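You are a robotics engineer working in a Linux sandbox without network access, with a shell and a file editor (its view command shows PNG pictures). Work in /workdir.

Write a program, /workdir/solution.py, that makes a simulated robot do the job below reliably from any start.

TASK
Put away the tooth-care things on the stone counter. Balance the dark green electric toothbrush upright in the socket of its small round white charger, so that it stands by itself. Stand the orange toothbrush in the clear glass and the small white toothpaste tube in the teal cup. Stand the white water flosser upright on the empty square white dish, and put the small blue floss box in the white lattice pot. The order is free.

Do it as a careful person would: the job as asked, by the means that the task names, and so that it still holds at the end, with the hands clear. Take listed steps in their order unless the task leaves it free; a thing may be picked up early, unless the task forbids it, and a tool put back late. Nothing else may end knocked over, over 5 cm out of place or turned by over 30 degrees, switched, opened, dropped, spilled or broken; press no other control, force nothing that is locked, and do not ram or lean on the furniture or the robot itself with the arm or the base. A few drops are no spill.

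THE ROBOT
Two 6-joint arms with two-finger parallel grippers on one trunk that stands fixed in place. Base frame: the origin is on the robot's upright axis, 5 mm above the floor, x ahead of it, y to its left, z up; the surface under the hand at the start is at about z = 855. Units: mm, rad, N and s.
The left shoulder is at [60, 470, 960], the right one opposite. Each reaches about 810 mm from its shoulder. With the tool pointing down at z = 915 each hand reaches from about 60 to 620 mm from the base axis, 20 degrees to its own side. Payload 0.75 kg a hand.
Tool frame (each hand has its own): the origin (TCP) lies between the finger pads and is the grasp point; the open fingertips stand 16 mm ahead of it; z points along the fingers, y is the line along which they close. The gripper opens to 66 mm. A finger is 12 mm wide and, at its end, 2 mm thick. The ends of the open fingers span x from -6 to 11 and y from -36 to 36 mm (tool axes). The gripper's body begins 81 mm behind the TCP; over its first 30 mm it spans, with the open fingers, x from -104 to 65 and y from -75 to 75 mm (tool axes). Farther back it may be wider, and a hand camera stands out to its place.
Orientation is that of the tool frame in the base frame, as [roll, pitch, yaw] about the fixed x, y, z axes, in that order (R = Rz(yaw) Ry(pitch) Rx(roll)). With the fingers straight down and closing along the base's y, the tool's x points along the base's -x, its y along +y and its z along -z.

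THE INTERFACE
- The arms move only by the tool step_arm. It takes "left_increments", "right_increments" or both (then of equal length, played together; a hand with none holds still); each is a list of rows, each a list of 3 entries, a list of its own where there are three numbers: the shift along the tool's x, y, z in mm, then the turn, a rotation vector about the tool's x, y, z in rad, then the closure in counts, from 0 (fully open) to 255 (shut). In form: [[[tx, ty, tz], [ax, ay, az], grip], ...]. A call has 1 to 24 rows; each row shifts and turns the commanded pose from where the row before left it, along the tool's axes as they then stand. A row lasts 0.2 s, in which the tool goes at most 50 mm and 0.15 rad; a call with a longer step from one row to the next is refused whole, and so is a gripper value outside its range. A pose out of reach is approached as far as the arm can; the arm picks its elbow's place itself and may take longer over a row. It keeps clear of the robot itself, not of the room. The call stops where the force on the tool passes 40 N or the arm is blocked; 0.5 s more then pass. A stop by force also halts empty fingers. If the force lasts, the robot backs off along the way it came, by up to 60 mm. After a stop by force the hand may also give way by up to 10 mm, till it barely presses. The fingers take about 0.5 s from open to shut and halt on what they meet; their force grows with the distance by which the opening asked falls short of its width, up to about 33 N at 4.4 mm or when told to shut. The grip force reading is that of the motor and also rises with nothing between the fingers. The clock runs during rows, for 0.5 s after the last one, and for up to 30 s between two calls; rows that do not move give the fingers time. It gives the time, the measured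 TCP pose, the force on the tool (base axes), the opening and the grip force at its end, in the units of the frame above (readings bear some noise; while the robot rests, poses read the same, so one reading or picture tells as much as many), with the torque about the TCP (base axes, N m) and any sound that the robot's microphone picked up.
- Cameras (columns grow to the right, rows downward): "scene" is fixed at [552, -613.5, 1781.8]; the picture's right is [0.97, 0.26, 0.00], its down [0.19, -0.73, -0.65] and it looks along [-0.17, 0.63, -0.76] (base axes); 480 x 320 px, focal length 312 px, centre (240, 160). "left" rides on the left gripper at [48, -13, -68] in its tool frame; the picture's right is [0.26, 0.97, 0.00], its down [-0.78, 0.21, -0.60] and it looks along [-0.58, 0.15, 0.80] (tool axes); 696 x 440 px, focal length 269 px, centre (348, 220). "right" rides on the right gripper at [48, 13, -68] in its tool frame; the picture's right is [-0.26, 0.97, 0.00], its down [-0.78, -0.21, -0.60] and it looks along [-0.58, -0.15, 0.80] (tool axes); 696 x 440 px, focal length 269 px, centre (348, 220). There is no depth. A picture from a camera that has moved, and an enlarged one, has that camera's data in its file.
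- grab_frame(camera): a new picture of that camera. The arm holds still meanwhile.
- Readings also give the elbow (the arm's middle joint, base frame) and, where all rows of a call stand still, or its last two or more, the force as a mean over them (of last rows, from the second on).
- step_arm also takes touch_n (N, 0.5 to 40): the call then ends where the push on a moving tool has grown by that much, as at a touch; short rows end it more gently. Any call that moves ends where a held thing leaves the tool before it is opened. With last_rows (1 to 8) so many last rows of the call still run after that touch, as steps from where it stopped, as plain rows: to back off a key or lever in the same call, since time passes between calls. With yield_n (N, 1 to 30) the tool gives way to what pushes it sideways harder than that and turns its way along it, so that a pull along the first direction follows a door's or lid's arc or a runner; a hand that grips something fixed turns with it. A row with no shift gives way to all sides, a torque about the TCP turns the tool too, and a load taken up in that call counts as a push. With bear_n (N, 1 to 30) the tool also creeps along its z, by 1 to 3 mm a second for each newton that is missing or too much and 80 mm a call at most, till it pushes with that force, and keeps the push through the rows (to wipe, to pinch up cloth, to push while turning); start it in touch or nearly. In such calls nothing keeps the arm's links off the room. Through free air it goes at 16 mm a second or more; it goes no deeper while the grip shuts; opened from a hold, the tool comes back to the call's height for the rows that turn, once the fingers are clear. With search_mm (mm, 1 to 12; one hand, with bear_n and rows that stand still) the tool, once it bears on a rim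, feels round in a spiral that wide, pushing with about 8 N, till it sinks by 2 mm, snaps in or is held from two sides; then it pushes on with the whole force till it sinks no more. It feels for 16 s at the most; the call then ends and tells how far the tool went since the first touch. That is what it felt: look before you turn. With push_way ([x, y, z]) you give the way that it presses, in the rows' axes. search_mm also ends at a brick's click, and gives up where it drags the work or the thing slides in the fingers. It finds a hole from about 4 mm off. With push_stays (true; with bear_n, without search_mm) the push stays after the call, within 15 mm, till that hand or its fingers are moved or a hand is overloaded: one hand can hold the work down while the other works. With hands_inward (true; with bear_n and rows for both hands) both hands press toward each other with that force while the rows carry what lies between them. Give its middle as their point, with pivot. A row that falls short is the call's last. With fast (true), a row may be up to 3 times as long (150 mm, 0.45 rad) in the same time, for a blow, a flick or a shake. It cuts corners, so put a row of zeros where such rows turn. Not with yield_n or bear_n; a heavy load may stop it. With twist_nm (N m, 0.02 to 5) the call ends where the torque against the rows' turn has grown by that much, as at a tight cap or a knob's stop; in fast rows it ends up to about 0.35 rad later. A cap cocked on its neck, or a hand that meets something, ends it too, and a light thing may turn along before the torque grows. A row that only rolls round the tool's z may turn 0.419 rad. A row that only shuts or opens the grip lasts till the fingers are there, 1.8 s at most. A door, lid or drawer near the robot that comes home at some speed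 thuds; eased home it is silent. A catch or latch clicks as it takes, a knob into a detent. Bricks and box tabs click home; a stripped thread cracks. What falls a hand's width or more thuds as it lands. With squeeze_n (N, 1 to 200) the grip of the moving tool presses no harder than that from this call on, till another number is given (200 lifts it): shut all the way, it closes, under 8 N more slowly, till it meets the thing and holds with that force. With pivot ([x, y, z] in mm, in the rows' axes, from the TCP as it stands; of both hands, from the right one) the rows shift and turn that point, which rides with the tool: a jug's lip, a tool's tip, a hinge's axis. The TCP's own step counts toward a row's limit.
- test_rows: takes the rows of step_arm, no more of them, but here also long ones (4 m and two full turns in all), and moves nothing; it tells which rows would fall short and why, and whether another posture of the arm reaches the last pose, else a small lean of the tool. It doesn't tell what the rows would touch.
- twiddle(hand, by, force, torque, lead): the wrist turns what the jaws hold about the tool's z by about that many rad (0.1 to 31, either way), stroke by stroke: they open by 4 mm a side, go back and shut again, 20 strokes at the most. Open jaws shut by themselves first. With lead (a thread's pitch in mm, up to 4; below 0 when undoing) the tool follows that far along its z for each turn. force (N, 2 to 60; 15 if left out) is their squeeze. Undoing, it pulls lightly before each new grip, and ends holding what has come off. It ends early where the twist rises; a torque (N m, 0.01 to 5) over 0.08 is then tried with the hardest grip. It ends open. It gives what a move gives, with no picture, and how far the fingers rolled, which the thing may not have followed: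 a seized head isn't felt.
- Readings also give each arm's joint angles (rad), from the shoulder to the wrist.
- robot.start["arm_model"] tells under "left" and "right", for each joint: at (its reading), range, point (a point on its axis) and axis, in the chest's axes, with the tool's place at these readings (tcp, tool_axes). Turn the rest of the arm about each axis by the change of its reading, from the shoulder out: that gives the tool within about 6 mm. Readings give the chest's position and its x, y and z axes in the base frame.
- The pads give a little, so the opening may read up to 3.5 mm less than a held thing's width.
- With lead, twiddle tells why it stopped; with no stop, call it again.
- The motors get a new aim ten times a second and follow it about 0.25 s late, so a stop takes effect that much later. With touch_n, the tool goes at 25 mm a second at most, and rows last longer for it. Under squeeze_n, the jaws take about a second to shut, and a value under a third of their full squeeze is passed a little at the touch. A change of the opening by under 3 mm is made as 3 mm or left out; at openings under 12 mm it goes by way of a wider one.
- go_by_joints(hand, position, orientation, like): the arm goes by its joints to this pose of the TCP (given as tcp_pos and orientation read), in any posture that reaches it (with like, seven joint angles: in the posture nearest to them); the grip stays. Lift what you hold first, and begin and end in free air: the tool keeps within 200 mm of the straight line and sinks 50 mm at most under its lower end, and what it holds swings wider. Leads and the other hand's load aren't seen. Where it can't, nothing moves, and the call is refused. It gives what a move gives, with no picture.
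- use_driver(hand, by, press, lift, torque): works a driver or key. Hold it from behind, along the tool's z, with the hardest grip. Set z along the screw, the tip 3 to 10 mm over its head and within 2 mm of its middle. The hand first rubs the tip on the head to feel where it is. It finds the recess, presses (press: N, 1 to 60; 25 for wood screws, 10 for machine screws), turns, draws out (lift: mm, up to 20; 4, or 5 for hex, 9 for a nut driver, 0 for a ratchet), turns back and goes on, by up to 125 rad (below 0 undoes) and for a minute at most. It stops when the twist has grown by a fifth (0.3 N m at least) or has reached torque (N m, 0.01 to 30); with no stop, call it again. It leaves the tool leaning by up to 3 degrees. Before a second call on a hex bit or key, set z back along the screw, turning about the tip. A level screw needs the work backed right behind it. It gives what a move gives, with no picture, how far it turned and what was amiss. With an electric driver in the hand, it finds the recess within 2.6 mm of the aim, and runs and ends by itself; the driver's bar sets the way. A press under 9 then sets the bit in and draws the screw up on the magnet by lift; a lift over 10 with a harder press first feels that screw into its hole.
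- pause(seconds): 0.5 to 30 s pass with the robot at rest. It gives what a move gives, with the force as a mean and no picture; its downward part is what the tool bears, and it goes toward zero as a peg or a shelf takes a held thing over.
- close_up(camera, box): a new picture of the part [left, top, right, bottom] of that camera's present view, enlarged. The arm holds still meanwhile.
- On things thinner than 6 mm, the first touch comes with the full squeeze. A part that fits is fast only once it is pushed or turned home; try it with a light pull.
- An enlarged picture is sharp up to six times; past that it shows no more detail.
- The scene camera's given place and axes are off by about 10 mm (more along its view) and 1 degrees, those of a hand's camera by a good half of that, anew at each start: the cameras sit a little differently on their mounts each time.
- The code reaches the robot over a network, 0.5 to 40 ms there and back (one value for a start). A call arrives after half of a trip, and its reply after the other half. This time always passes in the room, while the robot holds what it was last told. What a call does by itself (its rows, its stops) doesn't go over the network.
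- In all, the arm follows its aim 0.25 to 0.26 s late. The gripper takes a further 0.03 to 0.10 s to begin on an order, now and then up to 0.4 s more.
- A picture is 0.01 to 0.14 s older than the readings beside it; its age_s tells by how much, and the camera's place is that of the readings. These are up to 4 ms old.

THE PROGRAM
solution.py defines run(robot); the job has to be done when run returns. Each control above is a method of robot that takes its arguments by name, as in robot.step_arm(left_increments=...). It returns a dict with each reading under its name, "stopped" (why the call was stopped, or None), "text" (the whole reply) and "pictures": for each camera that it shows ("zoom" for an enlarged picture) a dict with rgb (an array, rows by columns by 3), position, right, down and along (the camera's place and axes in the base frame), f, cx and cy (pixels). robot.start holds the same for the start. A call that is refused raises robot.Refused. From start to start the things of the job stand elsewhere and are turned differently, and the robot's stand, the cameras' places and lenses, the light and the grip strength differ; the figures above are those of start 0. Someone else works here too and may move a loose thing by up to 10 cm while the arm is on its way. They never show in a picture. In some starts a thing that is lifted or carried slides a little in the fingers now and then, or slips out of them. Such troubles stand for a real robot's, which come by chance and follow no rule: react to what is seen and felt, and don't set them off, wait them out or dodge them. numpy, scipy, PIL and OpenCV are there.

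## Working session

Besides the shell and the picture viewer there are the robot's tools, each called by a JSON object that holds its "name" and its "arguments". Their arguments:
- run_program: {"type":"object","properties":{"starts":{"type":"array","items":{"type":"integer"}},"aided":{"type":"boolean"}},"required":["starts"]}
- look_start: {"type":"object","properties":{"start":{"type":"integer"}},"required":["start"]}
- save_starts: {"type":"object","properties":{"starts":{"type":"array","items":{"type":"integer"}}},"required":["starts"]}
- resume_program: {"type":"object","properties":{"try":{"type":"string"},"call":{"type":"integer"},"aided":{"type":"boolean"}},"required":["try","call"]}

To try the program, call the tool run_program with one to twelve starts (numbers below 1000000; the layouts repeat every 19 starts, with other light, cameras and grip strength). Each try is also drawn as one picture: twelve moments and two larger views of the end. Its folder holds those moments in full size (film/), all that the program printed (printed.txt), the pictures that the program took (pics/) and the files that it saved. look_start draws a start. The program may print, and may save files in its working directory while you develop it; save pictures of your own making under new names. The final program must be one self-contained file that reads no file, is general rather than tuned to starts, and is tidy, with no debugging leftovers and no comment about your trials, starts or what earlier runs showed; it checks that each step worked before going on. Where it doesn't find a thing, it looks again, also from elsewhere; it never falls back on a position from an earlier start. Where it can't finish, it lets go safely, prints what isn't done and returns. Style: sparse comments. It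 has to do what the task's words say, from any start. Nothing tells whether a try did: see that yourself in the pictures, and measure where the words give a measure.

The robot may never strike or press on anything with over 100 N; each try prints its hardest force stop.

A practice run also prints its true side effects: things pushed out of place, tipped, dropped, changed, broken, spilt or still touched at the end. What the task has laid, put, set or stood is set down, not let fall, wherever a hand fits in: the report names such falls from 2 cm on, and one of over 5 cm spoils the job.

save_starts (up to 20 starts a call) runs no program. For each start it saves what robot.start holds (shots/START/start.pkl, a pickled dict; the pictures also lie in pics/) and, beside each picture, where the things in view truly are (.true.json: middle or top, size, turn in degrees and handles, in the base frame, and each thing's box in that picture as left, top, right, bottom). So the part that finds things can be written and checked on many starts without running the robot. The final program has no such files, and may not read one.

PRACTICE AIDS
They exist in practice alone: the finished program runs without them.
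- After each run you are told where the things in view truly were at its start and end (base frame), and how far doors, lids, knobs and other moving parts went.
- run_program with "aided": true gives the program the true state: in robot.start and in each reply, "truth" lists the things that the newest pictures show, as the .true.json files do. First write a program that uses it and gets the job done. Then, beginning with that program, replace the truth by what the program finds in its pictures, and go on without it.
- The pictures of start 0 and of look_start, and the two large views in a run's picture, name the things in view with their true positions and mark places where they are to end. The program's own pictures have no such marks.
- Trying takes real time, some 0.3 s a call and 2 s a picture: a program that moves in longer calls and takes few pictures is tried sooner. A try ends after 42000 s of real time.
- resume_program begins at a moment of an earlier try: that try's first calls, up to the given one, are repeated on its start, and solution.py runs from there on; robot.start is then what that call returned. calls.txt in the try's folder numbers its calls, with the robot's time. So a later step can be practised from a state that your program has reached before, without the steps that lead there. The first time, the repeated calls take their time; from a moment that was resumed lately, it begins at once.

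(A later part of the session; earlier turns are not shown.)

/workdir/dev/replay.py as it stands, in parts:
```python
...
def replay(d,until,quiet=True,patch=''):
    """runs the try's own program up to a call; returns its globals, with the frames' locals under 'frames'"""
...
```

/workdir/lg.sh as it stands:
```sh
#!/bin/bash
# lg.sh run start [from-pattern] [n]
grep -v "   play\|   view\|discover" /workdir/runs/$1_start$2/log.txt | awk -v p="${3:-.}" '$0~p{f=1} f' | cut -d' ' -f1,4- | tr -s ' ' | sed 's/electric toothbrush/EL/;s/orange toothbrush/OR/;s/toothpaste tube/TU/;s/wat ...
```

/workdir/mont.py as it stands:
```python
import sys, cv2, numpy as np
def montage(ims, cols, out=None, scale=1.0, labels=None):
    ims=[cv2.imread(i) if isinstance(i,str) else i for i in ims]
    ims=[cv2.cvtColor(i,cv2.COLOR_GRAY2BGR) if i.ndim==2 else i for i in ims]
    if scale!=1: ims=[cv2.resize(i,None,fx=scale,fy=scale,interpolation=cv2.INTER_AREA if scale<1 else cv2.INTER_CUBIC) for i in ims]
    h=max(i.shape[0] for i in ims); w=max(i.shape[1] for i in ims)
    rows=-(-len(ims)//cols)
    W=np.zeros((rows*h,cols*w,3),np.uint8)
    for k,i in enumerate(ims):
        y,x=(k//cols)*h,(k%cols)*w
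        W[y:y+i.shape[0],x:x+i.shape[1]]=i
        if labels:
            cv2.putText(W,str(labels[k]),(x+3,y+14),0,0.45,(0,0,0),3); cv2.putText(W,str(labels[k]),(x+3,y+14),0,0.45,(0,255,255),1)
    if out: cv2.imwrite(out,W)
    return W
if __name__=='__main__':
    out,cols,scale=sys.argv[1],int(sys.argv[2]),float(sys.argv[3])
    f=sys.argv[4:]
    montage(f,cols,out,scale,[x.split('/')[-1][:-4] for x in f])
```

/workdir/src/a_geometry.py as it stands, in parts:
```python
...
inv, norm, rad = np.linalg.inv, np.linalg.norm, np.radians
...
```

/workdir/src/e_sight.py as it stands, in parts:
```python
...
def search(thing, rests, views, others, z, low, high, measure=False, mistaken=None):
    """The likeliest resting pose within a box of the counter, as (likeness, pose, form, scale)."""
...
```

{"name": "run_program", "arguments": {"starts": [39,40,43,47,48,49,50,51], "aided": true}}

```text
start 39: the program ran to its end; ended at 479 s after 619 calls; force stops 2, the hardest at 40 N; side effects: none; picture: runs/015_start39/film.png
truly, at the start (base frame, mm): electric toothbrush middle [577.0, 20.0, 973.0], turned 94.0 degrees; toothbrush charger top [691.0, 99.0, 874.0], turned -86.0 degrees; toothbrush middle [479.0, 15.0, 866.0], turned 94.0 degrees; tooth glass middle [590.0, 115.0, 912.0], turned -171.0 degrees; toothpaste tube middle [384.0, 257.0, 905.0], turned -1.0 degrees; rinsing cup middle [568.0, 222.0, 912.0], turned 1.0 degrees; water flosser middle [442.0, -206.0, 979.0], turned 61.0 degrees; tablet dish middle [580.0, -138.0, 866.0], turned -179.0 degrees; dental floss box middle [480.0, 359.0, 868.0], turned 153.0 degrees; lattice pot middle [579.0, 348.0, 902.0], turned 22.0 degrees; brush head middle [587.0, 21.0, 1075.0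], turned to -40.0 degrees (shut -40.0, open 40.0); blue dental floss lid middle [481.0, 359.0, 878.0], turned to -0.0 degrees (shut 0.0, open 120.0)
truly, at the end (base frame, mm): electric toothbrush middle [689.0, 101.0, 985.0], turned 92.0 degrees; toothbrush charger top [689.0, 101.0, 874.0], turned -87.0 degrees; toothbrush middle [597.0, 100.0, 946.0], turned -51.0 degrees; tooth glass middle [582.0, 115.0, 912.0], turned 169.0 degrees; toothpaste tube middle [578.0, 221.0, 909.0], turned 2.0 degrees; rinsing cup middle [568.0, 222.0, 912.0], turned 1.0 degrees; water flosser middle [583.0, -137.0, 983.0], turned 80.0 degrees; tablet dish middle [580.0, -138.0, 866.0], turned -179.0 degrees; dental floss box middle [583.0, 342.0, 889.0], turned -126.0 degrees; lattice pot middle [579.0, 345.0, 902.0], turned 22.0 degrees; polishing cloth middle [493.0, 585.0, 867.0], its own corners [[622.0, 542.0, 865.0], [620.0, 546.0, 870.0], [382.0, 514.0, 870.0], [384.0, 509.0, 865.0]], 52% lying open; blue dental floss lid middle [576.0, 347.0, 894.0], turned to -0.0 degrees (shut 0.0, open 120.0)
truly, parts that move: brush head turns from -40 (shut) to 40 (open) degrees: -40 at the start, -40 to -39.1 on the way, -39.1 at the end; blue dental floss lid turns from 0 (shut) to 120 (open) degrees: -0 at the start, -0 to -0 on the way, -0 at the end; water flosser button slides from 0 (shut) to 3 (open) mm: -0 at the start, -0 to -0 on the way, -0 at the end; electric toothbrush button slides from 0 (shut) to 2 (open) mm: -0 at the start, -0 to -0 on the way, -0 at the end; pill crusher lever turns from 0 (shut) to 80 (open) degrees: 0 at the start, 0 to 0 on the way, 0 at the end; facial steamer switch turns from -8 (shut) to 8 (open) degrees: -8 at the start, -8 to -8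 on the way, -8 at the end
electric toothbrush: stopped in row 24 (left hand): the force on the tool passed its limit at 40 N (the readings are from after the stop); the commanded pose is now the measured one

start 40: the program ran to its end; ended at 492 s after 643 calls; force stops 0; side effects: none; picture: runs/015_start40/film.png
truly, at the start (base frame, mm): electric toothbrush middle [524.0, -44.0, 965.0], turned 87.0 degrees; toothbrush charger top [648.0, 19.0, 866.0], turned -93.0 degrees; toothbrush middle [427.0, -37.0, 859.0], turned 87.0 degrees; tooth glass middle [551.0, 42.0, 904.0], turned 146.0 degrees; toothpaste tube middle [411.0, 164.0, 897.0], turned 69.0 degrees; rinsing cup middle [527.0, 156.0, 904.0], turned 106.0 degrees; water flosser middle [543.0, -342.0, 971.0], turned -143.0 degrees; tablet dish middle [510.0, -163.0, 858.0], turned -74.0 degrees; dental floss box middle [374.0, 286.0, 861.0], turned -110.0 degrees; lattice pot middle [548.0, 303.0, 897.0], turned 56.0 degrees; brush head middle [534.0, -45.0, 1067.0], turned to -40.0 degrees (shut -40.0, open 40.0); blue dental floss lid middle [373.0, 286.0, 870.0], turned to -0.0 degrees (shut 0.0, open 120.0); water flosser button middle [550.0, -351.0, 979.0], slid to -0.0 (shut 0.0, open 3.0)
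truly, at the end (base frame, mm): electric toothbrush middle [646.0, 17.0, 977.0], turned 40.0 degrees; toothbrush charger top [646.0, 17.0, 866.0], turned -93.0 degrees; toothbrush middle [564.0, 27.0, 939.0], turned -44.0 degrees; tooth glass middle [550.0, 43.0, 904.0], turned 146.0 degrees; toothpaste tube middle [536.0, 158.0, 901.0], turned 16.0 degrees; rinsing cup middle [527.0, 156.0, 904.0], turned 106.0 degrees; water flosser middle [508.0, -163.0, 975.0], turned -119.0 degrees; tablet dish middle [510.0, -163.0, 858.0], turned -74.0 degrees; dental floss box middle [550.0, 292.0, 881.0], turned 12.0 degrees; lattice pot middle [548.0, 303.0, 897.0], turned 56.0 degrees; polishing cloth middle [515.0, 526.0, 860.0], its own corners [[637.0, 467.0, 857.0], [636.0, 471.0, 863.0], [396.0, 470.0, 863.0], [397.0, 465.0, 857.0]], 52% lying open; make-up brush middle [577.0, -498.0, 869.0], turned 89.0 degrees; water flosser button middle [518.0, -168.0, 983.0], slid to -0.0 (shut 0.0, open 3.0); blue dental floss lid middle [548.0, 301.0, 881.0], turned to 0.0 degrees (shut 0.0, open 120.0); counter stop valve middle [500.0, 805.0, 954.0], turned to 90.0 degrees (shut 0.0, open 90.0); gold ring middle [635.0, -406.0, 861.0], turned 87.0 degrees
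truly, parts that move: brush head turns from -40 (shut) to 40 (open) degrees: -40 at the start, -40 to -40 on the way, -40 at the end; blue dental floss lid turns from 0 (shut) to 120 (open) degrees: -0 at the start, -0 to -0 on the way, 0 at the end; water flosser button slides from 0 (shut) to 3 (open) mm: -0 at the start, -0 to -0 on the way, -0 at the end; electric toothbrush button slides from 0 (shut) to 2 (open) mm: -0 at the start, -0 to -0 on the way, -0 at the end; pill crusher lever turns from 0 (shut) to 80 (open) degrees: 0 at the start, 0 to 0 on the way, 0 at the end; ultrasonic cleaner lid turns from 0 (shut) to 100 (open) degrees: -0 at the start, -0 to -0 on the way, -0 at the end; counter stop valve turns from 0 (shut) to 90 (open) degrees: 90 at the start, 90 to 90 on the way, 90 at the end; wax warmer dial turns from 0 (shut) to 180 (open) degrees: 0 at the start, 0 to 0 on the way, 0 at the end

start 43: the program ran to its end; ended at 404 s after 492 calls; force stops 0; side effects: none; picture: runs/015_start43/film.png
truly, at the start (base frame, mm): electric toothbrush middle [513.0, -149.0, 975.0], turned 88.0 degrees; toothbrush charger top [635.0, -82.0, 876.0], turned -92.0 degrees; toothbrush middle [416.0, -144.0, 869.0], turned 88.0 degrees; tooth glass middle [550.0, -69.0, 914.0], turned -5.0 degrees; toothpaste tube middle [450.0, 151.0, 907.0], turned -108.0 degrees; rinsing cup middle [527.0, 60.0, 914.0], turned 106.0 degrees; water flosser middle [344.0, -329.0, 981.0], turned 25.0 degrees; tablet dish middle [502.0, -293.0, 868.0], turned -165.0 degrees; dental floss box middle [371.0, 294.0, 870.0], turned -146.0 degrees; lattice pot middle [540.0, 236.0, 904.0], turned -90.0 degrees; blue dental floss lid middle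 [371.0, 294.0, 884.0], turned to 10.5 degrees (shut 0.0, open 120.0); brush head middle [523.0, -149.0, 1077.0], turned to -40.0 degrees (shut -40.0, open 40.0); make-up brush middle [578.0, -601.0, 879.0], turned 90.0 degrees
truly, at the end (base frame, mm): electric toothbrush middle [632.0, -84.0, 987.0], turned 36.0 degrees; toothbrush charger top [632.0, -84.0, 876.0], turned -92.0 degrees; toothbrush middle [565.0, -56.0, 948.0], turned 48.0 degrees; tooth glass middle [549.0, -70.0, 914.0], turned -5.0 degrees; toothpaste tube middle [537.0, 47.0, 911.0], turned -47.0 degrees; rinsing cup middle [527.0, 60.0, 914.0], turned 106.0 degrees; water flosser middle [504.0, -293.0, 985.0], turned 40.0 degrees; tablet dish middle [502.0, -293.0, 868.0], turned -165.0 degrees; dental floss box middle [536.0, 233.0, 891.0], turned 78.0 degrees; lattice pot middle [537.0, 237.0, 904.0], turned -90.0 degrees; water flosser button middle [496.0, -284.0, 993.0], slid to -0.0 (shut 0.0, open 3.0); counter stop valve middle [466.0, 699.0, 964.0], turned to 90.0 degrees (shut 0.0, open 90.0); polishing cloth middle [489.0, 421.0, 869.0], its own corners [[613.0, 366.0, 867.0], [612.0, 370.0, 873.0], [372.0, 362.0, 873.0], [372.0, 357.0, 867.0]], 52% lying open; make-up brush middle [578.0, -601.0, 879.0], turned 90.0 degrees; blue dental floss lid middle [523.0, 235.0, 891.0], turned to 9.3 degrees (shut 0.0, open 120.0); gold ring middle [633.0, -508.0, 871.0], turned 89.0 degrees
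truly, parts that move: blue dental floss lid turns from 0 (shut) to 120 (open) degrees: 10.5 at the start, 9.3 to 10.5 on the way, 9.3 at the end; brush head turns from -40 (shut) to 40 (open) degrees: -40 at the start, -40 to -40 on the way, -40 at the end; water flosser button slides from 0 (shut) to 3 (open) mm: -0 at the start, -0 to -0 on the way, -0 at the end; electric toothbrush button slides from 0 (shut) to 2 (open) mm: -0 at the start, -0 to -0 on the way, -0 at the end; pill crusher lever turns from 0 (shut) to 80 (open) degrees: 0 at the start, 0 to 0 on the way, 0 at the end; counter stop valve turns from 0 (shut) to 90 (open) degrees: 90 at the start, 90 to 90 on the way, 90 at the end; facial steamer switch turns from -8 (shut) to 8 (open) degrees: -8 at the start, -8 to -8 on the way, -8 at the end; dental top drawer slides from 0 (shut) to 380 (open) mm: 0 at the start, 0 to 0 on the way, 0 at the end

start 47: the program ran to its end; ended at 451 s after 590 calls; force stops 0; side effects: tablet dish was pushed out of place; picture: runs/015_start47/film.png
truly, at the start (base frame, mm): electric toothbrush middle [471.0, -121.0, 963.0], turned 84.0 degrees; toothbrush charger top [598.0, -63.0, 864.0], turned -96.0 degrees; toothbrush middle [375.0, -109.0, 857.0], turned 84.0 degrees; tooth glass middle [470.0, -39.0, 902.0], turned 102.0 degrees; toothpaste tube middle [414.0, 68.0, 895.0], turned 18.0 degrees; rinsing cup middle [523.0, 103.0, 902.0], turned 10.0 degrees; water flosser middle [440.0, -409.0, 969.0], turned -17.0 degrees; tablet dish middle [455.0, -216.0, 856.0], turned 89.0 degrees; dental floss box middle [386.0, 159.0, 858.0], turned 154.0 degrees; lattice pot middle [535.0, 306.0, 892.0], turned 66.0 degrees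; blue dental floss lid middle [386.0, 159.0, 867.0], turned to -0.0 degrees (shut 0.0, open 120.0); make-up brush middle [503.0, -577.0, 867.0], turned 86.0 degrees; wax disc middle [564.0, -657.0, 862.0], turned 84.0 degrees; wax disc middle [569.0, -609.0, 862.0], turned 84.0 degrees; nail gel brush middle [508.0, -843.0, 857.0], turned 88.0 degrees; toothbrush charger middle [598.0, -63.0, 866.0], turned -96.0 degrees
truly, at the end (base frame, mm): electric toothbrush middle [596.0, -65.0, 975.0], turned 36.0 degrees; toothbrush charger top [596.0, -64.0, 864.0], turned -96.0 degrees; toothbrush middle [490.0, 41.0, 937.0], turned 49.0 degrees; tooth glass middle [476.0, 27.0, 902.0], turned 101.0 degrees; toothpaste tube middle [535.0, 94.0, 899.0], turned -32.0 degrees; rinsing cup middle [523.0, 103.0, 902.0], turned 10.0 degrees; water flosser middle [441.0, -151.0, 973.0], turned 11.0 degrees; tablet dish middle [439.0, -148.0, 856.0], turned 103.0 degrees; dental floss box middle [536.0, 303.0, 862.0], turned -77.0 degrees; lattice pot middle [537.0, 306.0, 892.0], turned 65.0 degrees; make-up brush middle [503.0, -577.0, 867.0], turned 86.0 degrees; polishing cloth middle [488.0, 449.0, 857.0], its own corners [[608.0, 385.0, 855.0], [607.0, 389.0, 861.0], [367.0, 399.0, 861.0], [368.0, 394.0, 855.0]], 52% lying open; counter stop valve middle [486.0, 728.0, 952.0], turned to 90.0 degrees (shut 0.0, open 90.0); gold ring middle [565.0, -487.0, 858.0], turned 84.0 degrees; trinket dish middle [596.0, -435.0, 858.0], turned 84.0 degrees; silver bangle middle [598.0, -410.0, 859.0], turned 84.0 degrees
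truly, parts that move: blue dental floss lid turns from 0 (shut) to 120 (open) degrees: -0 at the start, -0 to -0 on the way, -0 at the end; brush head turns from -40 (shut) to 40 (open) degrees: -40 at the start, -40 to -40 on the way, -40 at the end; water flosser button slides from 0 (shut) to 3 (open) mm: -0 at the start, -0 to -0 on the way, -0 at the end; pill crusher lever turns from 0 (shut) to 80 (open) degrees: 0 at the start, 0 to 0 on the way, 0 at the end; ultrasonic cleaner lid turns from 0 (shut) to 100 (open) degrees: -0 at the start, -0 to -0 on the way, -0 at the end; counter stop valve turns from 0 (shut) to 90 (open) degrees: 90 at the start, 90 to 90 on the way, 90 at the end; electric toothbrush button slides from 0 (shut) to 2 (open) mm: -0 at the start, -0 to -0 on the way, -0 at the end; facial steamer switch turns from -8 (shut) to 8 (open) degrees: -8 at the start, -8 to -8 on the way, -8 at the end

start 48: the program ran to its end; ended at 1053 s after 1162 calls; force stops 9, the hardest at 40 N; side effects: none; picture: runs/015_start48/film.png
truly, at the start (base frame, mm): electric toothbrush middle [542.0, -215.0, 980.0], turned 86.0 degrees; toothbrush charger top [666.0, -153.0, 881.0], turned -91.0 degrees; toothbrush middle [445.0, -207.0, 874.0], turned 86.0 degrees; tooth glass middle [544.0, -137.0, 919.0], turned 0.0 degrees; toothpaste tube middle [374.0, 45.0, 913.0], turned -61.0 degrees; rinsing cup middle [507.0, -16.0, 919.0], turned -179.0 degrees; water flosser middle [495.0, -479.0, 987.0], turned 123.0 degrees; tablet dish middle [534.0, -355.0, 873.0], turned 86.0 degrees; dental floss box middle [424.0, 117.0, 876.0], turned -26.0 degrees; lattice pot middle [554.0, 180.0, 911.0], turned 3.0 degrees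; brush head middle [552.0, -216.0, 1082.0], turned to -40.0 degrees (shut -40.0, open 40.0); counter stop valve middle [525.0, 634.0, 969.0], turned to 90.0 degrees (shut 0.0, open 90.0); polishing cloth middle [537.0, 355.0, 875.0], its own corners [[660.0, 296.0, 872.0], [659.0, 300.0, 878.0], [418.0, 300.0, 878.0], [419.0, 296.0, 873.0]], 52% lying open
truly, at the end (base frame, mm): electric toothbrush middle [664.0, -154.0, 992.0], turned 47.0 degrees; toothbrush charger top [664.0, -154.0, 881.0], turned -91.0 degrees; toothbrush middle [573.0, -245.0, 874.0], turned 0.0 degrees; tooth glass middle [541.0, -142.0, 919.0], turned -1.0 degrees; toothpaste tube middle [512.0, -5.0, 917.0], turned -135.0 degrees; rinsing cup middle [507.0, -16.0, 919.0], turned -179.0 degrees; water flosser middle [535.0, -353.0, 991.0], turned 131.0 degrees; tablet dish middle [534.0, -355.0, 873.0], turned 86.0 degrees; dental floss box middle [564.0, 183.0, 899.0], turned -72.0 degrees; lattice pot middle [554.0, 181.0, 911.0], turned 3.0 degrees; counter stop valve middle [525.0, 634.0, 969.0], turned to 90.0 degrees (shut 0.0, open 90.0); polishing cloth middle [537.0, 355.0, 875.0], its own corners [[660.0, 296.0, 872.0], [659.0, 300.0, 878.0], [418.0, 300.0, 878.0], [419.0, 296.0, 873.0]], 52% lying open; make-up brush middle [587.0, -669.0, 883.0], turned 88.0 degrees; gold ring middle [650.0, -578.0, 876.0], turned 87.0 degrees; pill crusher lever middle [738.0, -348.0, 999.0], turned to 0.0 degrees (shut 0.0, open 80.0); silver bangle middle [680.0, -499.0, 877.0], turned 86.0 degrees
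truly, parts that move: brush head turns from -40 (shut) to 40 (open) degrees: -40 at the start, -40 to -40 on the way, -40 at the end; counter stop valve turns from 0 (shut) to 90 (open) degrees: 90 at the start, 90 to 90 on the way, 90 at the end; electric toothbrush button slides from 0 (shut) to 2 (open) mm: -0 at the start, -0 to -0 on the way, -0 at the end; water flosser button slides from 0 (shut) to 3 (open) mm: -0 at the start, -0 to -0 on the way, -0 at the end; blue dental floss lid turns from 0 (shut) to 120 (open) degrees: 11.9 at the start, 9.2 to 11.9 on the way, 9.2 at the end; pill crusher lever turns from 0 (shut) to 80 (open) degrees: 0 at the start, 0 to 0 on the way, 0 at the end; facial steamer switch turns from -8 (shut) to 8 (open) degrees: -8 at the start, -8 to -8 on the way, -8 at the end; dental top drawer slides from 0 (shut) to 380 (open) mm: 0 at the start, 0 to 0 on the way, 0 at the end
orange toothbrush: stopped in row 1 (right hand): the force on the tool passed its limit at 40 N (the readings are from after the stop); the commanded pose is now the measured one
orange toothbrush: stopped in row 1 (right hand): the force on the tool passed its limit at 40 N (the readings are from after the stop); the commanded pose is now the measured one
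orange toothbrush: stopped in row 1 (right hand): the force on the tool passed its limit at 40 N (the readings are from after the stop); the commanded pose is now the measured one
orange toothbrush: it cannot be set down as it is held
orange toothbrush: it is not seen in the fingers
toothpaste tube: stopped in row 15 (right hand): the force on the tool passed its limit at 40 N (the readings are from after the stop); the commanded pose is now the measured one
toothpaste tube: stopped in row 5 (right hand): the force on the tool passed its limit at 40 N (the readings are from after the stop); the commanded pose is now the measured one
orange toothbrush: there is no clear way
Not done: the orange toothbrush is not seen in the glass.

start 49: the program ran to its end; ended at 417 s after 513 calls; force stops 0; side effects: none; picture: runs/015_start49/film.png
truly, at the start (base frame, mm): electric toothbrush middle [568.0, 38.0, 970.0], turned 86.0 degrees; toothbrush charger top [693.0, 99.0, 871.0], turned -94.0 degrees; toothbrush middle [471.0, 48.0, 864.0], turned 86.0 degrees; tooth glass middle [479.0, 203.0, 909.0], turned -97.0 degrees; toothpaste tube middle [420.0, 315.0, 902.0], turned -143.0 degrees; rinsing cup middle [620.0, 351.0, 909.0], turned 168.0 degrees; water flosser middle [500.0, -307.0, 976.0], turned -25.0 degrees; tablet dish middle [549.0, -116.0, 863.0], turned -14.0 degrees; dental floss box middle [523.0, 332.0, 866.0], turned 148.0 degrees; lattice pot middle [627.0, 461.0, 900.0], turned -92.0 degrees; blue dental floss lid middle [524.0, 333.0, 875.0], turned to -0.0 degrees (shut 0.0, open 120.0); brush head middle [578.0, 37.0, 1072.0], turned to -40.0 degrees (shut -40.0, open 40.0); make-up brush middle [606.0, -417.0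, 874.0], turned 88.0 degrees
truly, at the end (base frame, mm): electric toothbrush middle [692.0, 100.0, 982.0], turned 76.0 degrees; toothbrush charger top [691.0, 100.0, 871.0], turned -95.0 degrees; toothbrush middle [496.0, 215.0, 944.0], turned 39.0 degrees; tooth glass middle [479.0, 203.0, 909.0], turned -97.0 degrees; toothpaste tube middle [630.0, 352.0, 906.0], turned -179.0 degrees; rinsing cup middle [620.0, 351.0, 909.0], turned 168.0 degrees; water flosser middle [547.0, -116.0, 980.0], turned -23.0 degrees; tablet dish middle [549.0, -116.0, 863.0], turned -14.0 degrees; dental floss box middle [627.0, 457.0, 869.0], turned -126.0 degrees; lattice pot middle [629.0, 459.0, 900.0], turned -91.0 degrees; blue dental floss lid middle [626.0, 458.0, 879.0], turned to -0.0 degrees (shut 0.0, open 120.0); polishing cloth middle [572.0, 609.0, 865.0], its own corners [[693.0, 547.0, 862.0], [692.0, 551.0, 868.0], [452.0, 555.0, 868.0], [452.0, 551.0, 862.0]], 52% lying open; make-up brush middle [606.0, -417.0, 874.0], turned 88.0 degrees
truly, parts that move: blue dental floss lid turns from 0 (shut) to 120 (open) degrees: -0 at the start, -0 to -0 on the way, -0 at the end; brush head turns from -40 (shut) to 40 (open) degrees: -40 at the start, -40 to -40 on the way, -40 at the end; electric toothbrush button slides from 0 (shut) to 2 (open) mm: -0 at the start, -0 to -0 on the way, -0 at the end; water flosser button slides from 0 (shut) to 3 (open) mm: -0 at the start, -0 to -0 on the way, -0 at the end; pill crusher lever turns from 0 (shut) to 80 (open) degrees: 0 at the start, 0 to 0 on the way, 0 at the end; facial steamer switch turns from -8 (shut) to 8 (open) degrees: -8 at the start, -8 to -8 on the way, -8 at the end; counter stop valve turns from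 0 (shut) to 90 (open) degrees: 90 at the start, 90 to 90 on the way, 90 at the end

start 50: the program ran to its end; ended at 509 s after 601 calls; force stops 0; side effects: none; picture: runs/015_start50/film.png
truly, at the start (base frame, mm): electric toothbrush middle [571.0, -188.0, 978.0], turned 93.0 degrees; toothbrush charger top [686.0, -111.0, 879.0], turned -86.0 degrees; toothbrush middle [473.0, -192.0, 872.0], turned 93.0 degrees; tooth glass middle [547.0, -111.0, 918.0], turned 180.0 degrees; toothpaste tube middle [479.0, -43.0, 911.0], turned -81.0 degrees; rinsing cup middle [561.0, 27.0, 918.0], turned 86.0 degrees; water flosser middle [547.0, -532.0, 985.0], turned -118.0 degrees; tablet dish middle [575.0, -303.0, 871.0], turned 83.0 degrees; dental floss box middle [476.0, 237.0, 874.0], turned -104.0 degrees; lattice pot middle [577.0, 228.0, 908.0], turned 56.0 degrees; counter stop valve middle [450.0, 653.0, 967.0], turned to 90.0 degrees (shut 0.0, open 90.0); brush head middle [581.0, -187.0, 1080.0], turned to -40.0 degrees (shut -40.0, open 40.0); polishing cloth middle [496.0, 378.0, 873.0], its own corners [[625.0, 334.0, 871.0], [623.0, 338.0, 876.0], [385.0, 309.0, 876.0], [386.0, 304.0, 871.0]], 52% lying open; blue dental floss lid middle [475.0, 238.0, 884.0], turned to -0.0 degrees (shut 0.0, open 120.0)
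truly, at the end (base frame, mm): electric toothbrush middle [685.0, -111.0, 990.0], turned 49.0 degrees; toothbrush charger top [685.0, -111.0, 879.0], turned -86.0 degrees; toothbrush middle [568.0, -114.0, 952.0], turned -5.0 degrees; tooth glass middle [547.0, -111.0, 918.0], turned 180.0 degrees; toothpaste tube middle [567.0, 21.0, 915.0], turned -47.0 degrees; rinsing cup middle [561.0, 27.0, 918.0], turned 86.0 degrees; water flosser middle [572.0, -300.0, 989.0], turned -122.0 degrees; tablet dish middle [575.0, -303.0, 871.0], turned 83.0 degrees; dental floss box middle [582.0, 231.0, 896.0], turned 18.0 degrees; lattice pot middle [577.0, 232.0, 908.0], turned 57.0 degrees; counter stop valve middle [450.0, 653.0, 967.0], turned to 90.0 degrees (shut 0.0, open 90.0); water flosser button middle [582.0, -306.0, 996.0], slid to -0.0 (shut 0.0, open 3.0); polishing cloth middle [496.0, 378.0, 873.0], its own corners [[625.0, 334.0, 871.0], [623.0, 338.0, 876.0], [385.0, 309.0, 876.0], [386.0, 304.0, 871.0]], 52% lying open; blue dental floss lid middle [579.0, 241.0, 896.0], turned to -0.0 degrees (shut 0.0, open 120.0)
truly, parts that move: counter stop valve turns from 0 (shut) to 90 (open) degrees: 90 at the start, 90 to 90 on the way, 90 at the end; brush head turns from -40 (shut) to 40 (open) degrees: -40 at the start, -40 to -40 on the way, -40 at the end; blue dental floss lid turns from 0 (shut) to 120 (open) degrees: -0 at the start, -0 to 0.1 on the way, -0 at the end; electric toothbrush button slides from 0 (shut) to 2 (open) mm: -0 at the start, -0 to -0 on the way, -0 at the end; water flosser button slides from 0 (shut) to 3 (open) mm: -0 at the start, -0 to -0 on the way, -0 at the end; pill crusher lever turns from 0 (shut) to 80 (open) degrees: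 0 at the start, 0 to 0 on the way, 0 at the end; facial steamer switch turns from -8 (shut) to 8 (open) degrees: -8 at the start, -8 to -8 on the way, -8 at the end

start 51: the program ran to its end; ended at 621 s after 732 calls; force stops 3, the hardest at 40 N; side effects: none; picture: runs/015_start51/film.png
truly, at the start (base frame, mm): electric toothbrush middle [487.0, -109.0, 971.0], turned 93.0 degrees; toothbrush charger top [603.0, -33.0, 872.0], turned -87.0 degrees; toothbrush middle [389.0, -111.0, 865.0], turned 93.0 degrees; tooth glass middle [456.0, -29.0, 910.0], turned 60.0 degrees; toothpaste tube middle [376.0, 113.0, 904.0], turned -36.0 degrees; rinsing cup middle [518.0, 83.0, 910.0], turned 93.0 degrees; water flosser middle [397.0, -429.0, 977.0], turned -104.0 degrees; tablet dish middle [497.0, -261.0, 864.0], turned 2.0 degrees; dental floss box middle [412.0, 312.0, 866.0], turned 40.0 degrees; lattice pot middle [503.0, 187.0, 901.0], turned 78.0 degrees; blue dental floss lid middle [412.0, 312.0, 875.0], turned to -0.0 degrees (shut 0.0, open 120.0); toothbrush charger middle [603.0, -33.0, 874.0], turned -87.0 degrees; make-up brush middle [580.0, -556.0, 874.0], turned 95.0 degrees
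truly, at the end (base frame, mm): electric toothbrush middle [602.0, -35.0, 983.0], turned 41.0 degrees; toothbrush charger top [602.0, -35.0, 872.0], turned -87.0 degrees; toothbrush middle [458.0, -50.0, 945.0], turned -83.0 degrees; tooth glass middle [456.0, -29.0, 910.0], turned 60.0 degrees; toothpaste tube middle [523.0, 74.0, 908.0], turned -47.0 degrees; rinsing cup middle [518.0, 83.0, 910.0], turned 93.0 degrees; water flosser middle [496.0, -261.0, 981.0], turned -102.0 degrees; tablet dish middle [497.0, -261.0, 864.0], turned 2.0 degrees; dental floss box middle [503.0, 188.0, 870.0], turned -70.0 degrees; lattice pot middle [504.0, 188.0, 901.0], turned 78.0 degrees; polishing cloth middle [420.0, 458.0, 866.0], its own corners [[548.0, 412.0, 863.0], [547.0, 416.0, 869.0], [308.0, 390.0, 869.0], [309.0, 386.0, 863.0]], 52% lying open; water flosser button middle [507.0, -263.0, 989.0], slid to -0.0 (shut 0.0, open 3.0); counter stop valve middle [378.0, 734.0, 960.0], turned to 90.0 degrees (shut 0.0, open 90.0); make-up brush middle [580.0, -556.0, 874.0], turned 95.0 degrees; gold ring middle [633.0, -458.0, 867.0], turned 93.0 degrees; blue dental floss lid middle [503.0, 188.0, 879.0], turned to -0.0 degrees (shut 0.0, open 120.0)
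truly, parts that move: blue dental floss lid turns from 0 (shut) to 120 (open) degrees: -0 at the start, -0 to -0 on the way, -0 at the end; brush head turns from -40 (shut) to 40 (open) degrees: -40 at the start, -40 to -40 on the way, -40 at the end; electric toothbrush button slides from 0 (shut) to 2 (open) mm: -0 at the start, -0 to -0 on the way, -0 at the end; water flosser button slides from 0 (shut) to 3 (open) mm: -0 at the start, -0 to -0 on the way, -0 at the end; pill crusher lever turns from 0 (shut) to 80 (open) degrees: 0 at the start, 0 to 0 on the way, 0 at the end; ultrasonic cleaner lid turns from 0 (shut) to 100 (open) degrees: -0 at the start, -0 to -0 on the way, -0 at the end; counter stop valve turns from 0 (shut) to 90 (open) degrees: 90 at the start, 90 to 90 on the way, 90 at the end; facial steamer switch turns from -8 (shut) to 8 (open) degrees: -8 at the start, -8 to -8 on the way, -8 at the end
toothpaste tube: stopped in row 10 (left hand): the force on the tool passed its limit at 40 N (the readings are from after the stop); the commanded pose is now the measured one
floss box: it is not seen where it was set down
toothpaste tube: stopped in row 5 (left hand): the force on the tool passed its limit at 40 N (the readings are from after the stop); the commanded pose is now the measured one
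```

```bash
cd /workdir
sort -k4 -n /tmp/mem.txt | tail -1; tail -qn1 runs/015_start*/log.txt | tr '\n' ';'; echo; cat > dev/stops.py <<'E'
import pickle,sys,glob,numpy as np
for d in sorted(glob.glob('runs/%s_start*'%sys.argv[1])):
  f=open(d+'/replies.pkl','rb'); prev=pickle.load(f); i=0
  while True:
    try: n,r=pickle.load(f)
    except EOFError: break
    if isinstance(r,str): print(d[-3:],i,'REFUSED',n,r[:150]); continue
    i+=1
    if r['stopped']:
        a='left' if 'left hand' in r['stopped'] else 'right'
        print(d[-3:],i,n,r['stopped'][11:62],np.round(r[a+'_tcp_pos']),np.delete(r[a+'_joint angles'],2).round(1),'F',np.round(prev[a+'_ft_force']),np.round(r[a+'_ft_force']),r[a+'_grip_width'])
    prev=r if 'left_ft_force' in r else prev
E
python3 dev/stops.py 015 | sed 's/the force on the tool passed its/F/' | tr -s ' '
```

```text
05:59:36 Mem: 3984 2567 978 13 684 1417 1.61
619 479s r1217 end 407 MB cpu 165.98;643 492s r1206 end 399 MB cpu 170.98;492 404s r1057 end 399 MB cpu 163.09;590 451s r1207 end 434 MB cpu 183.26;1162 1053s r2191 end 405 MB cpu 371.56;513 417s r1098 end 380 MB cpu 147.83;601 509s r1264 end 392 MB cpu 208.37;732 621s r1458 end 396 MB cpu 240.11;
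t39 94 step_arm row 24 (left hand): the force on the tool passed it [ 670. 48. 1048.] [0.6 0.9 0.5 0.1 0.7 0. ] F [ 0. -1. -10.] [-3. 2. -1.] 25.2
t39 99 step_arm row 3 (left hand): F [ 664. 42. 1046.] [ 0.6 0.9 0.6 0.1 0.7 -0. ] F [-3. 2. -1.] [-18. 13. -6.] 25.2
t39 100 step_arm row 1 (left hand): the force on the tool changed by [ 665. 43. 1046.] [ 0.6 0.9 0.6 0.1 0.7 -0. ] F [-18. 13. -6.] [-18. 12. -7.] 25.2
t48 240 step_arm row 1 (right hand): the force on the tool passed it [ 447. -149. 897.] [ 0.7 0.6 1.2 -0. 1.4 -0.7] F [ 5. 7. 37.] [-4. -4. 1.] 23.0
t48 297 step_arm row 1 (right hand): the force on the tool passed it [ 448. -156. 904.] [ 0.7 0.7 1. -0.1 1.6 2.4] F [-21. -13. 22.] [8. 7. 4.] 31.0
t48 434 step_arm row 1 (right hand): the force on the tool passed it [ 448. -151. 901.] [ 0.7 0.6 1.2 0. 1.4 -0.7] F [13. 13. 29.] [-1. 0. 2.] 30.7
t48 878 step_arm row 3 (right hand): the force on the tool changed b [ 524. -184. 1121.] [0.5 0.2 1.3 0.3 1. 0.2] F [-19. -8. -11.] [-12. -6. -11.] 5.1
t48 946 step_arm row 15 (right hand): the force on the tool passed i [ 478. 5. 1082.] [ 0.8 0.7 0.6 0.3 1.2 -0.3] F [ -5. -5. -10.] [-9. -9. -6.] 6.4
t48 965 step_arm row 3 (right hand): the force on the tool passed it [422. 109. 982.] [1. 0.9 0.6 0.1 1. 0.1] F [10. 15. 7.] [-19. -28. -9.] 6.4
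t48 966 step_arm row 1 (right hand): the force on the tool changed b [422. 110. 986.] [1. 0.9 0.6 0.1 1. 0.1] F [-19. -28. -9.] [12. 18. 7.] 6.4
t48 968 step_arm row 3 (right hand): the force on the tool passed it [ 422. 108. 1000.] [1. 0.8 0.6 0.1 1. 0.1] F [-4. -8. -9.] [-19. -30. -9.] 30.4
t48 1055 step_arm row 5 (right hand): the force on the tool passed it [ 515. -9. 1066.] [0.8 0.7 0.6 0.1 1.2 0.1] F [-20. -18. -9.] [-23. -20. -13.] 7.7
t48 1060 step_arm row 3 (right hand): the force on the tool passed it [ 510. -9. 1073.] [0.8 0.7 0.6 0.1 1.2 0.1] F [-23. -20. -13.] [-25. -23. -14.] 7.7
t48 1061 step_arm row 1 (right hand): the force on the tool changed b [ 510. -8. 1076.] [0.8 0.7 0.6 0.1 1.2 0.1] F [-25. -23. -14.] [5. 5. 4.] 7.7
t48 1063 step_arm row 3 (right hand): the force on the tool passed it [ 509. -9. 1083.] [0.8 0.7 0.6 0.1 1.2 0.1] F [23. 23. 10.] [-17. -16. -10.] 31.7
t51 212 step_arm row 10 (left hand): the force on the tool passed it [ 530. 70. 1035.] [ 0.7 0.7 0.6 0. 1.4 -0.1] F [-8. 6. -9.] [-8. 6. -4.] 7.2
t51 501 step_arm row 5 (left hand): F [ 529. 72. 1049.] [ 0.7 0.7 0.6 -0. 1.4 -0.1] F [-10. 8. -10.] [-14. 13. -8.] 7.3
t51 506 step_arm row 3 (left hand): F [ 522. 71. 1056.] [ 0.7 0.7 0.6 -0. 1.4 -0.1] F [-14. 13. -8.] [-24. 21. -14.] 7.3
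t51 507 step_arm row 1 (left hand): the force on the tool changed by [ 522. 72. 1058.] [ 0.7 0.7 0.6 -0. 1.4 -0.1] F [-24. 21. -14.] [-20. 15. -11.] 7.3
```

```bash
cd /workdir && W=135 ./lg.sh 015 47 . 400 | grep -i "plan\|dish\|glass\|review \[.\+\]\|SETB"
```

```text
49 plan EL direct_plan right 0.31
65 find #2 dish [449.5 -226.9 856.3] moved [0.1 -0. -0. ] 90.2° lean 0.0 foot -0.3 0.73 0.95 | true [-5.5 -10.9 0.3] 0 852.00
138 plan TU direct_plan left 3.33
154 refit #13 glass [466.4 -46.4 902.7] moved [-0.2 0.2 -0.2] 0.0° lean 0.0 foot -0.3 0.06 2.83 1.01 | true [-10.6 -73.4 0.7] 0 852.00
154 find #14 glass [474.2 19.2 902.9] moved [7.6 65.7 -0.1] 0.0° lean 0.0 foot -0.1 0.60 0.47 | true [-2.8 -7.8 0.9] 0 852.00
154 review ['glass']
155 plan TU direct_plan left 3.99
286 plan BOX direct_plan left 0.03
353 plan OR direct_plan None None
353 plan FL direct_plan right 0.69
402 refit #42 dish [452.8 -228.7 856.6] moved [3.1 -5.4 -0.4] 1.8° lean 0.0 foot -0.0 0.05 1.47 0.99 | true [12.8 -75.7 0.6] 0 852.00
416 refit #44 dish [443.4 -226.9 856.5] moved [-6.3 -3.6 -0.5] 0.3° lean 0.0 foot -0.1 0.07 1.41 0.99 | true [3.4 -73.9 0.5] 0 852.00
416 find #45 dish [436.7 -160. 857.1] moved [-13. 63.3 0.2] 12.6° lean 0.0 foot 0.5 0.61 0.95 | true [-3.3 -7. 1.1] 0 852.00
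416 review ['dish']
451 refit #50 dish [437.4 -154.5 856.5] moved [1.7 1.1 0.1] 0.3° lean 0.0 foot -0.1 0.59 0.67 0.99 | true [-1.6 -6.5 0.5] 0 852.00
465 refit #53 dish [436.6 -155.1 856.3] moved [-0.8 -0.7 -0.2] 0.0° lean 0.0 foot -0.3 0.65 0.67 0.99 | true [-2.4 -7.1 0.3] 0 852.00
465 find #54 dish [383.3 -177.3 856.8] moved [-53.3 -22.2 0.5] 58.8° lean 0.0 foot 0.2 0.27 0.95 | true [-55.7 -29.3 0.8] 0 852.00
473 plan OR direct_plan right 1.13
489 find #56 dish [305.9 -111.6 856.7] moved [-130.2 42.3 0.6] 24.3° lean 0.0 foot 0.1 0.23 0.95 | true [-133.1 36.4 0.7] 0 852.00
```

```bash
cd /workdir && cat > lr.sh <<'E'
#!/bin/bash
# lr.sh run start from to : log incl. play lines
awk -v a=$3 -v b=$4 '$1>=a && $1<=b' /workdir/runs/$1_start$2/log.txt | grep -v "   view" | cut -d' ' -f1,4- | tr -s ' ' | sed 's/electric toothbrush/EL/;s/orange toothbrush/OR/;s/toothpaste tube/TU/;s/water flosser/FL/;s/floss box/BOX/;s/\[ /[/g;s/ jerr \[[^]]*\]//;s/ drag \[[^]]*\]//' | cut -c1-${W:-150}
E
chmod +x lr.sh; ./lr.sh 015 47 376 416
```

```text
376 play r 1 [435. -410. 981.] err [-0. -1. -5.8] lead [3.1 -36.9 3.8] q [-34 15 208 124 129 104] w 57.40
377 play r 1 [435. -410. 985.] err [-0.5 -0.7 -1.6] lead [3. -36.5 3.2] q [-34 14 208 124 129 103] w 57.40
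378 play r 1 [436. -409. 987.] err [0.9 -0.2 0.3] lead [1.8 -36.8 -4.6] q [-34 13 207 124 129 104] w 57.40
382 refit #39 FL [432.5 -415.8 970.6] moved [-0.7 0. 0.2] 0.6° lean 0.0 foot 0.1 0.76 0.93 1.00 | true [-7.5 -6.8 1.6] 0 852.00
383 play r 7 [441. -390. 976.] err [0.1 -0.2 -1.8] lead [2.8 -6.4 3.3] q [-28 15 210 129 123 102] w 57.40
384 play r 1 [440. -390. 976.] err [-0.6 0.2 -1.5] lead [2.5 -37. 0.5] q [-28 15 210 129 123 101] w 57.40
385 play r 1 [441. -390. 978.] err [-0. -0.1 0.1] lead [2.3 -32.9 -11.8] q [-28 14 210 129 123 101] w 57.40
386 play r 2 [441. -390. 978.] err [0.2 -0. 0.3] lead [1.8 -32.5 -11.4] q [-28 14 210 129 123 102] w 33.50
386 gripped 33.50 33.00
387 play r 5 [440. -391. 999.] err [-1.2 -0.6 -3.5] lead [3.9 -39.9 -12.5] q [-28 10 207 126 125 109] w 33.50
394 held #40 FL [431.3 -416.3 992.8] moved [-0.1 0.3 0.5] 0.7° lean 1.1 foot 21.7 0.79 0.82 | true [-7.7 -6.3 1.8] 1 873.00
394 miss [-17.7 -194. 18. ]
395 play r 13 [441. -200. 1005.] err [0.4 -1.5 -1.9] lead [5.4 0.9 -18.3] q [22 42 156 117 146 122] w 33.50
402 held #41 FL [449.1 -222.1 979. ] moved [-1.2 4. -20. ] 20.1° lean 20.4 foot 3.2 0.67 0.97 | true [-5.9 -8.1 2. ] 19 852.00
402 refit #42 dish [452.8 -228.7 856.6] moved [3.1 -5.4 -0.4] 1.8° lean 0.0 foot -0.0 0.05 1.47 0.99 | true [12.8 -75.7 0.6] 0 852.00
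416 find #43 OR [369.1 -114.4 858.1] moved [0.4 -1.1 -0.3] 178.7° lean 88.2 foot -1.1 0.30 0.80 | true [-2.9 -5.4 1.1] 0 851.00
416 refit #44 dish [443.4 -226.9 856.5] moved [-6.3 -3.6 -0.5] 0.3° lean 0.0 foot -0.1 0.07 1.41 0.99 | true [3.4 -73.9 0.5] 0 852.00
416 find #45 dish [436.7 -160. 857.1] moved [-13. 63.3 0.2] 12.6° lean 0.0 foot 0.5 0.61 0.95 | true [-3.3 -7. 1.1] 0 852.00
416 review ['dish']
416 miss [25.1 -100. 11. ]
```

```bash
cd /workdir && cat > dev/slides.py <<'E'
import re,sys,glob,numpy as np
for f in sorted(sum([glob.glob('runs/%s_start*/log.txt'%r) for r in sys.argv[1].split(',')],[])):
    for l in open(f):
        m=re.search(r'(\d+) .* held #(\d+) (.*?) \[.*moved \[(.*?)\] (\S+)° lean (\S+) foot (\S+) (\S+) (\S+)',l)
        if m:
            d=np.array(m[4].split(),float)
            if np.linalg.norm(d)>6 or float(m[5])>(12 if 'orange' in l else 7) or float(m[8])<.45: print(f[5:8],f[14:-8],m[1],'#'+m[2],m[3][:7],d.round(),m[5]+'° foot',m[7],m[8],m[9])
E
python3 dev/slides.py 013,015 | grep -v "^013 21"
```

```text
013 19 205 #15 toothpa [-1. -0.  2.] 7.7° foot 13.2 0.00 0.41
013 19 209 #16 toothpa [-0.  0.  2.] 3.7° foot 14.6 0.00 0.41
013 19 367 #39 floss b [ 3. -1. -2.] 10.5° foot 34.0 0.63 1.67
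013 20 88 #5 electri [ -2.  -1. -16.] 2.7° foot -0.3 0.84 1.92
013 20 270 #20 toothpa [3. 0. 0.] 1.7° foot 3.7 0.40 0.56
013 20 551 #69 water f [ 1.  1. -7.] 1.3° foot 24.6 0.82 1.28
013 23 200 #17 toothpa [ 9. -1. -1.] 2.4° foot 6.1 0.81 0.38
013 23 266 #24 floss b [ 0. -0.  0.] 1.8° foot 41.7 0.41 1.39
013 27 98 #6 electri [ 0. -1. -8.] 1.1° foot 36.7 0.73 1.92
013 27 204 #17 toothpa [ 0. -0. -1.] 2.2° foot 14.1 0.02 0.42
013 27 208 #18 toothpa [ 0.  0. -0.] 1.6° foot 14.9 0.00 0.43
015 40 374 #31 floss b [-2.  4. -5.] 6.6° foot 96.6 0.32 1.64
015 40 381 #32 floss b [-0. -0.  1.] 0.7° foot 102.2 0.32 1.62
015 40 392 #33 floss b [-0. -1.  2.] 1.2° foot 69.7 0.32 1.76
015 43 255 #18 orange  [-1.  6.  1.] 5.4° foot 115.9 0.71 1.00
015 43 339 #29 water f [  0.  -2. -23.] 1.2° foot -0.5 0.74 1.38
015 47 402 #41 water f [ -1.   4. -20.] 20.1° foot 3.2 0.67 0.97
015 47 515 #60 orange  [-3.  2.  5.] 1.7° foot 118.5 0.76 1.12
015 48 501 #38 orange  [ -0. -11. -17.] 2.4° foot 3.3 0.66 1.24
015 48 506 #39 orange  [-1. -7.  7.] 2.9° foot 29.7 0.55 1.56
015 48 513 #40 orange  [ -0. -12.   1.] 3.6° foot 23.6 0.59 1.48
015 48 670 #57 orange  [1. 1. 6.] 0.7° foot 13.8 0.76 1.73
015 48 810 #71 orange  [  4.  -2. -35.] 14.4° foot -34.8 0.48 1.19
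015 48 817 #72 orange  [16. 19. -9.] 5.1° foot 104.9 0.37 1.64
015 48 826 #73 orange  [-4. -5. -2.] 3.5° foot 110.1 0.34 1.57
015 48 835 #74 orange  [ 4. 15. 16.] 4.9° foot 128.8 0.38 1.52
015 48 844 #75 orange  [-7. -8.  2.] 5.1° foot 119.5 0.37 1.53
015 48 853 #76 orange  [-2.  2.  6.] 4.5° foot 118.8 0.36 1.53
015 48 865 #77 orange  [-7. -9. -3.] 5.6° foot 119.3 0.37 1.53
015 48 873 #78 orange  [5. 1. 2.] 0.4° foot 122.8 0.25 1.53
015 48 877 #79 orange  [-3. -1.  2.] 4.7° foot 123.0 0.27 1.54
015 50 322 #28 orange  [-1.  0.  6.] 5.6° foot 22.4 0.58 0.92
015 51 505 #40 toothpa [ 0. -0. -9.] 2.8° foot 97.7 0.66 1.87
015 51 580 #47 orange  [-0. -4.  7.] 3.2° foot 30.6 0.65 1.03
015 51 642 #54 orange  [-1. -5.  5.] 4.1° foot 20.9 0.70 1.26
015 51 650 #55 orange  [7. 2. 7.] 6.6° foot 120.1 0.74 1.01
```

```bash
cd /workdir && python3 mont.py v/a.png 2 0.8 runs/015_start47/fits/04[013]_*.png runs/015_start47/fits/04[6-9]_held.png
```

```text
(no output)
```

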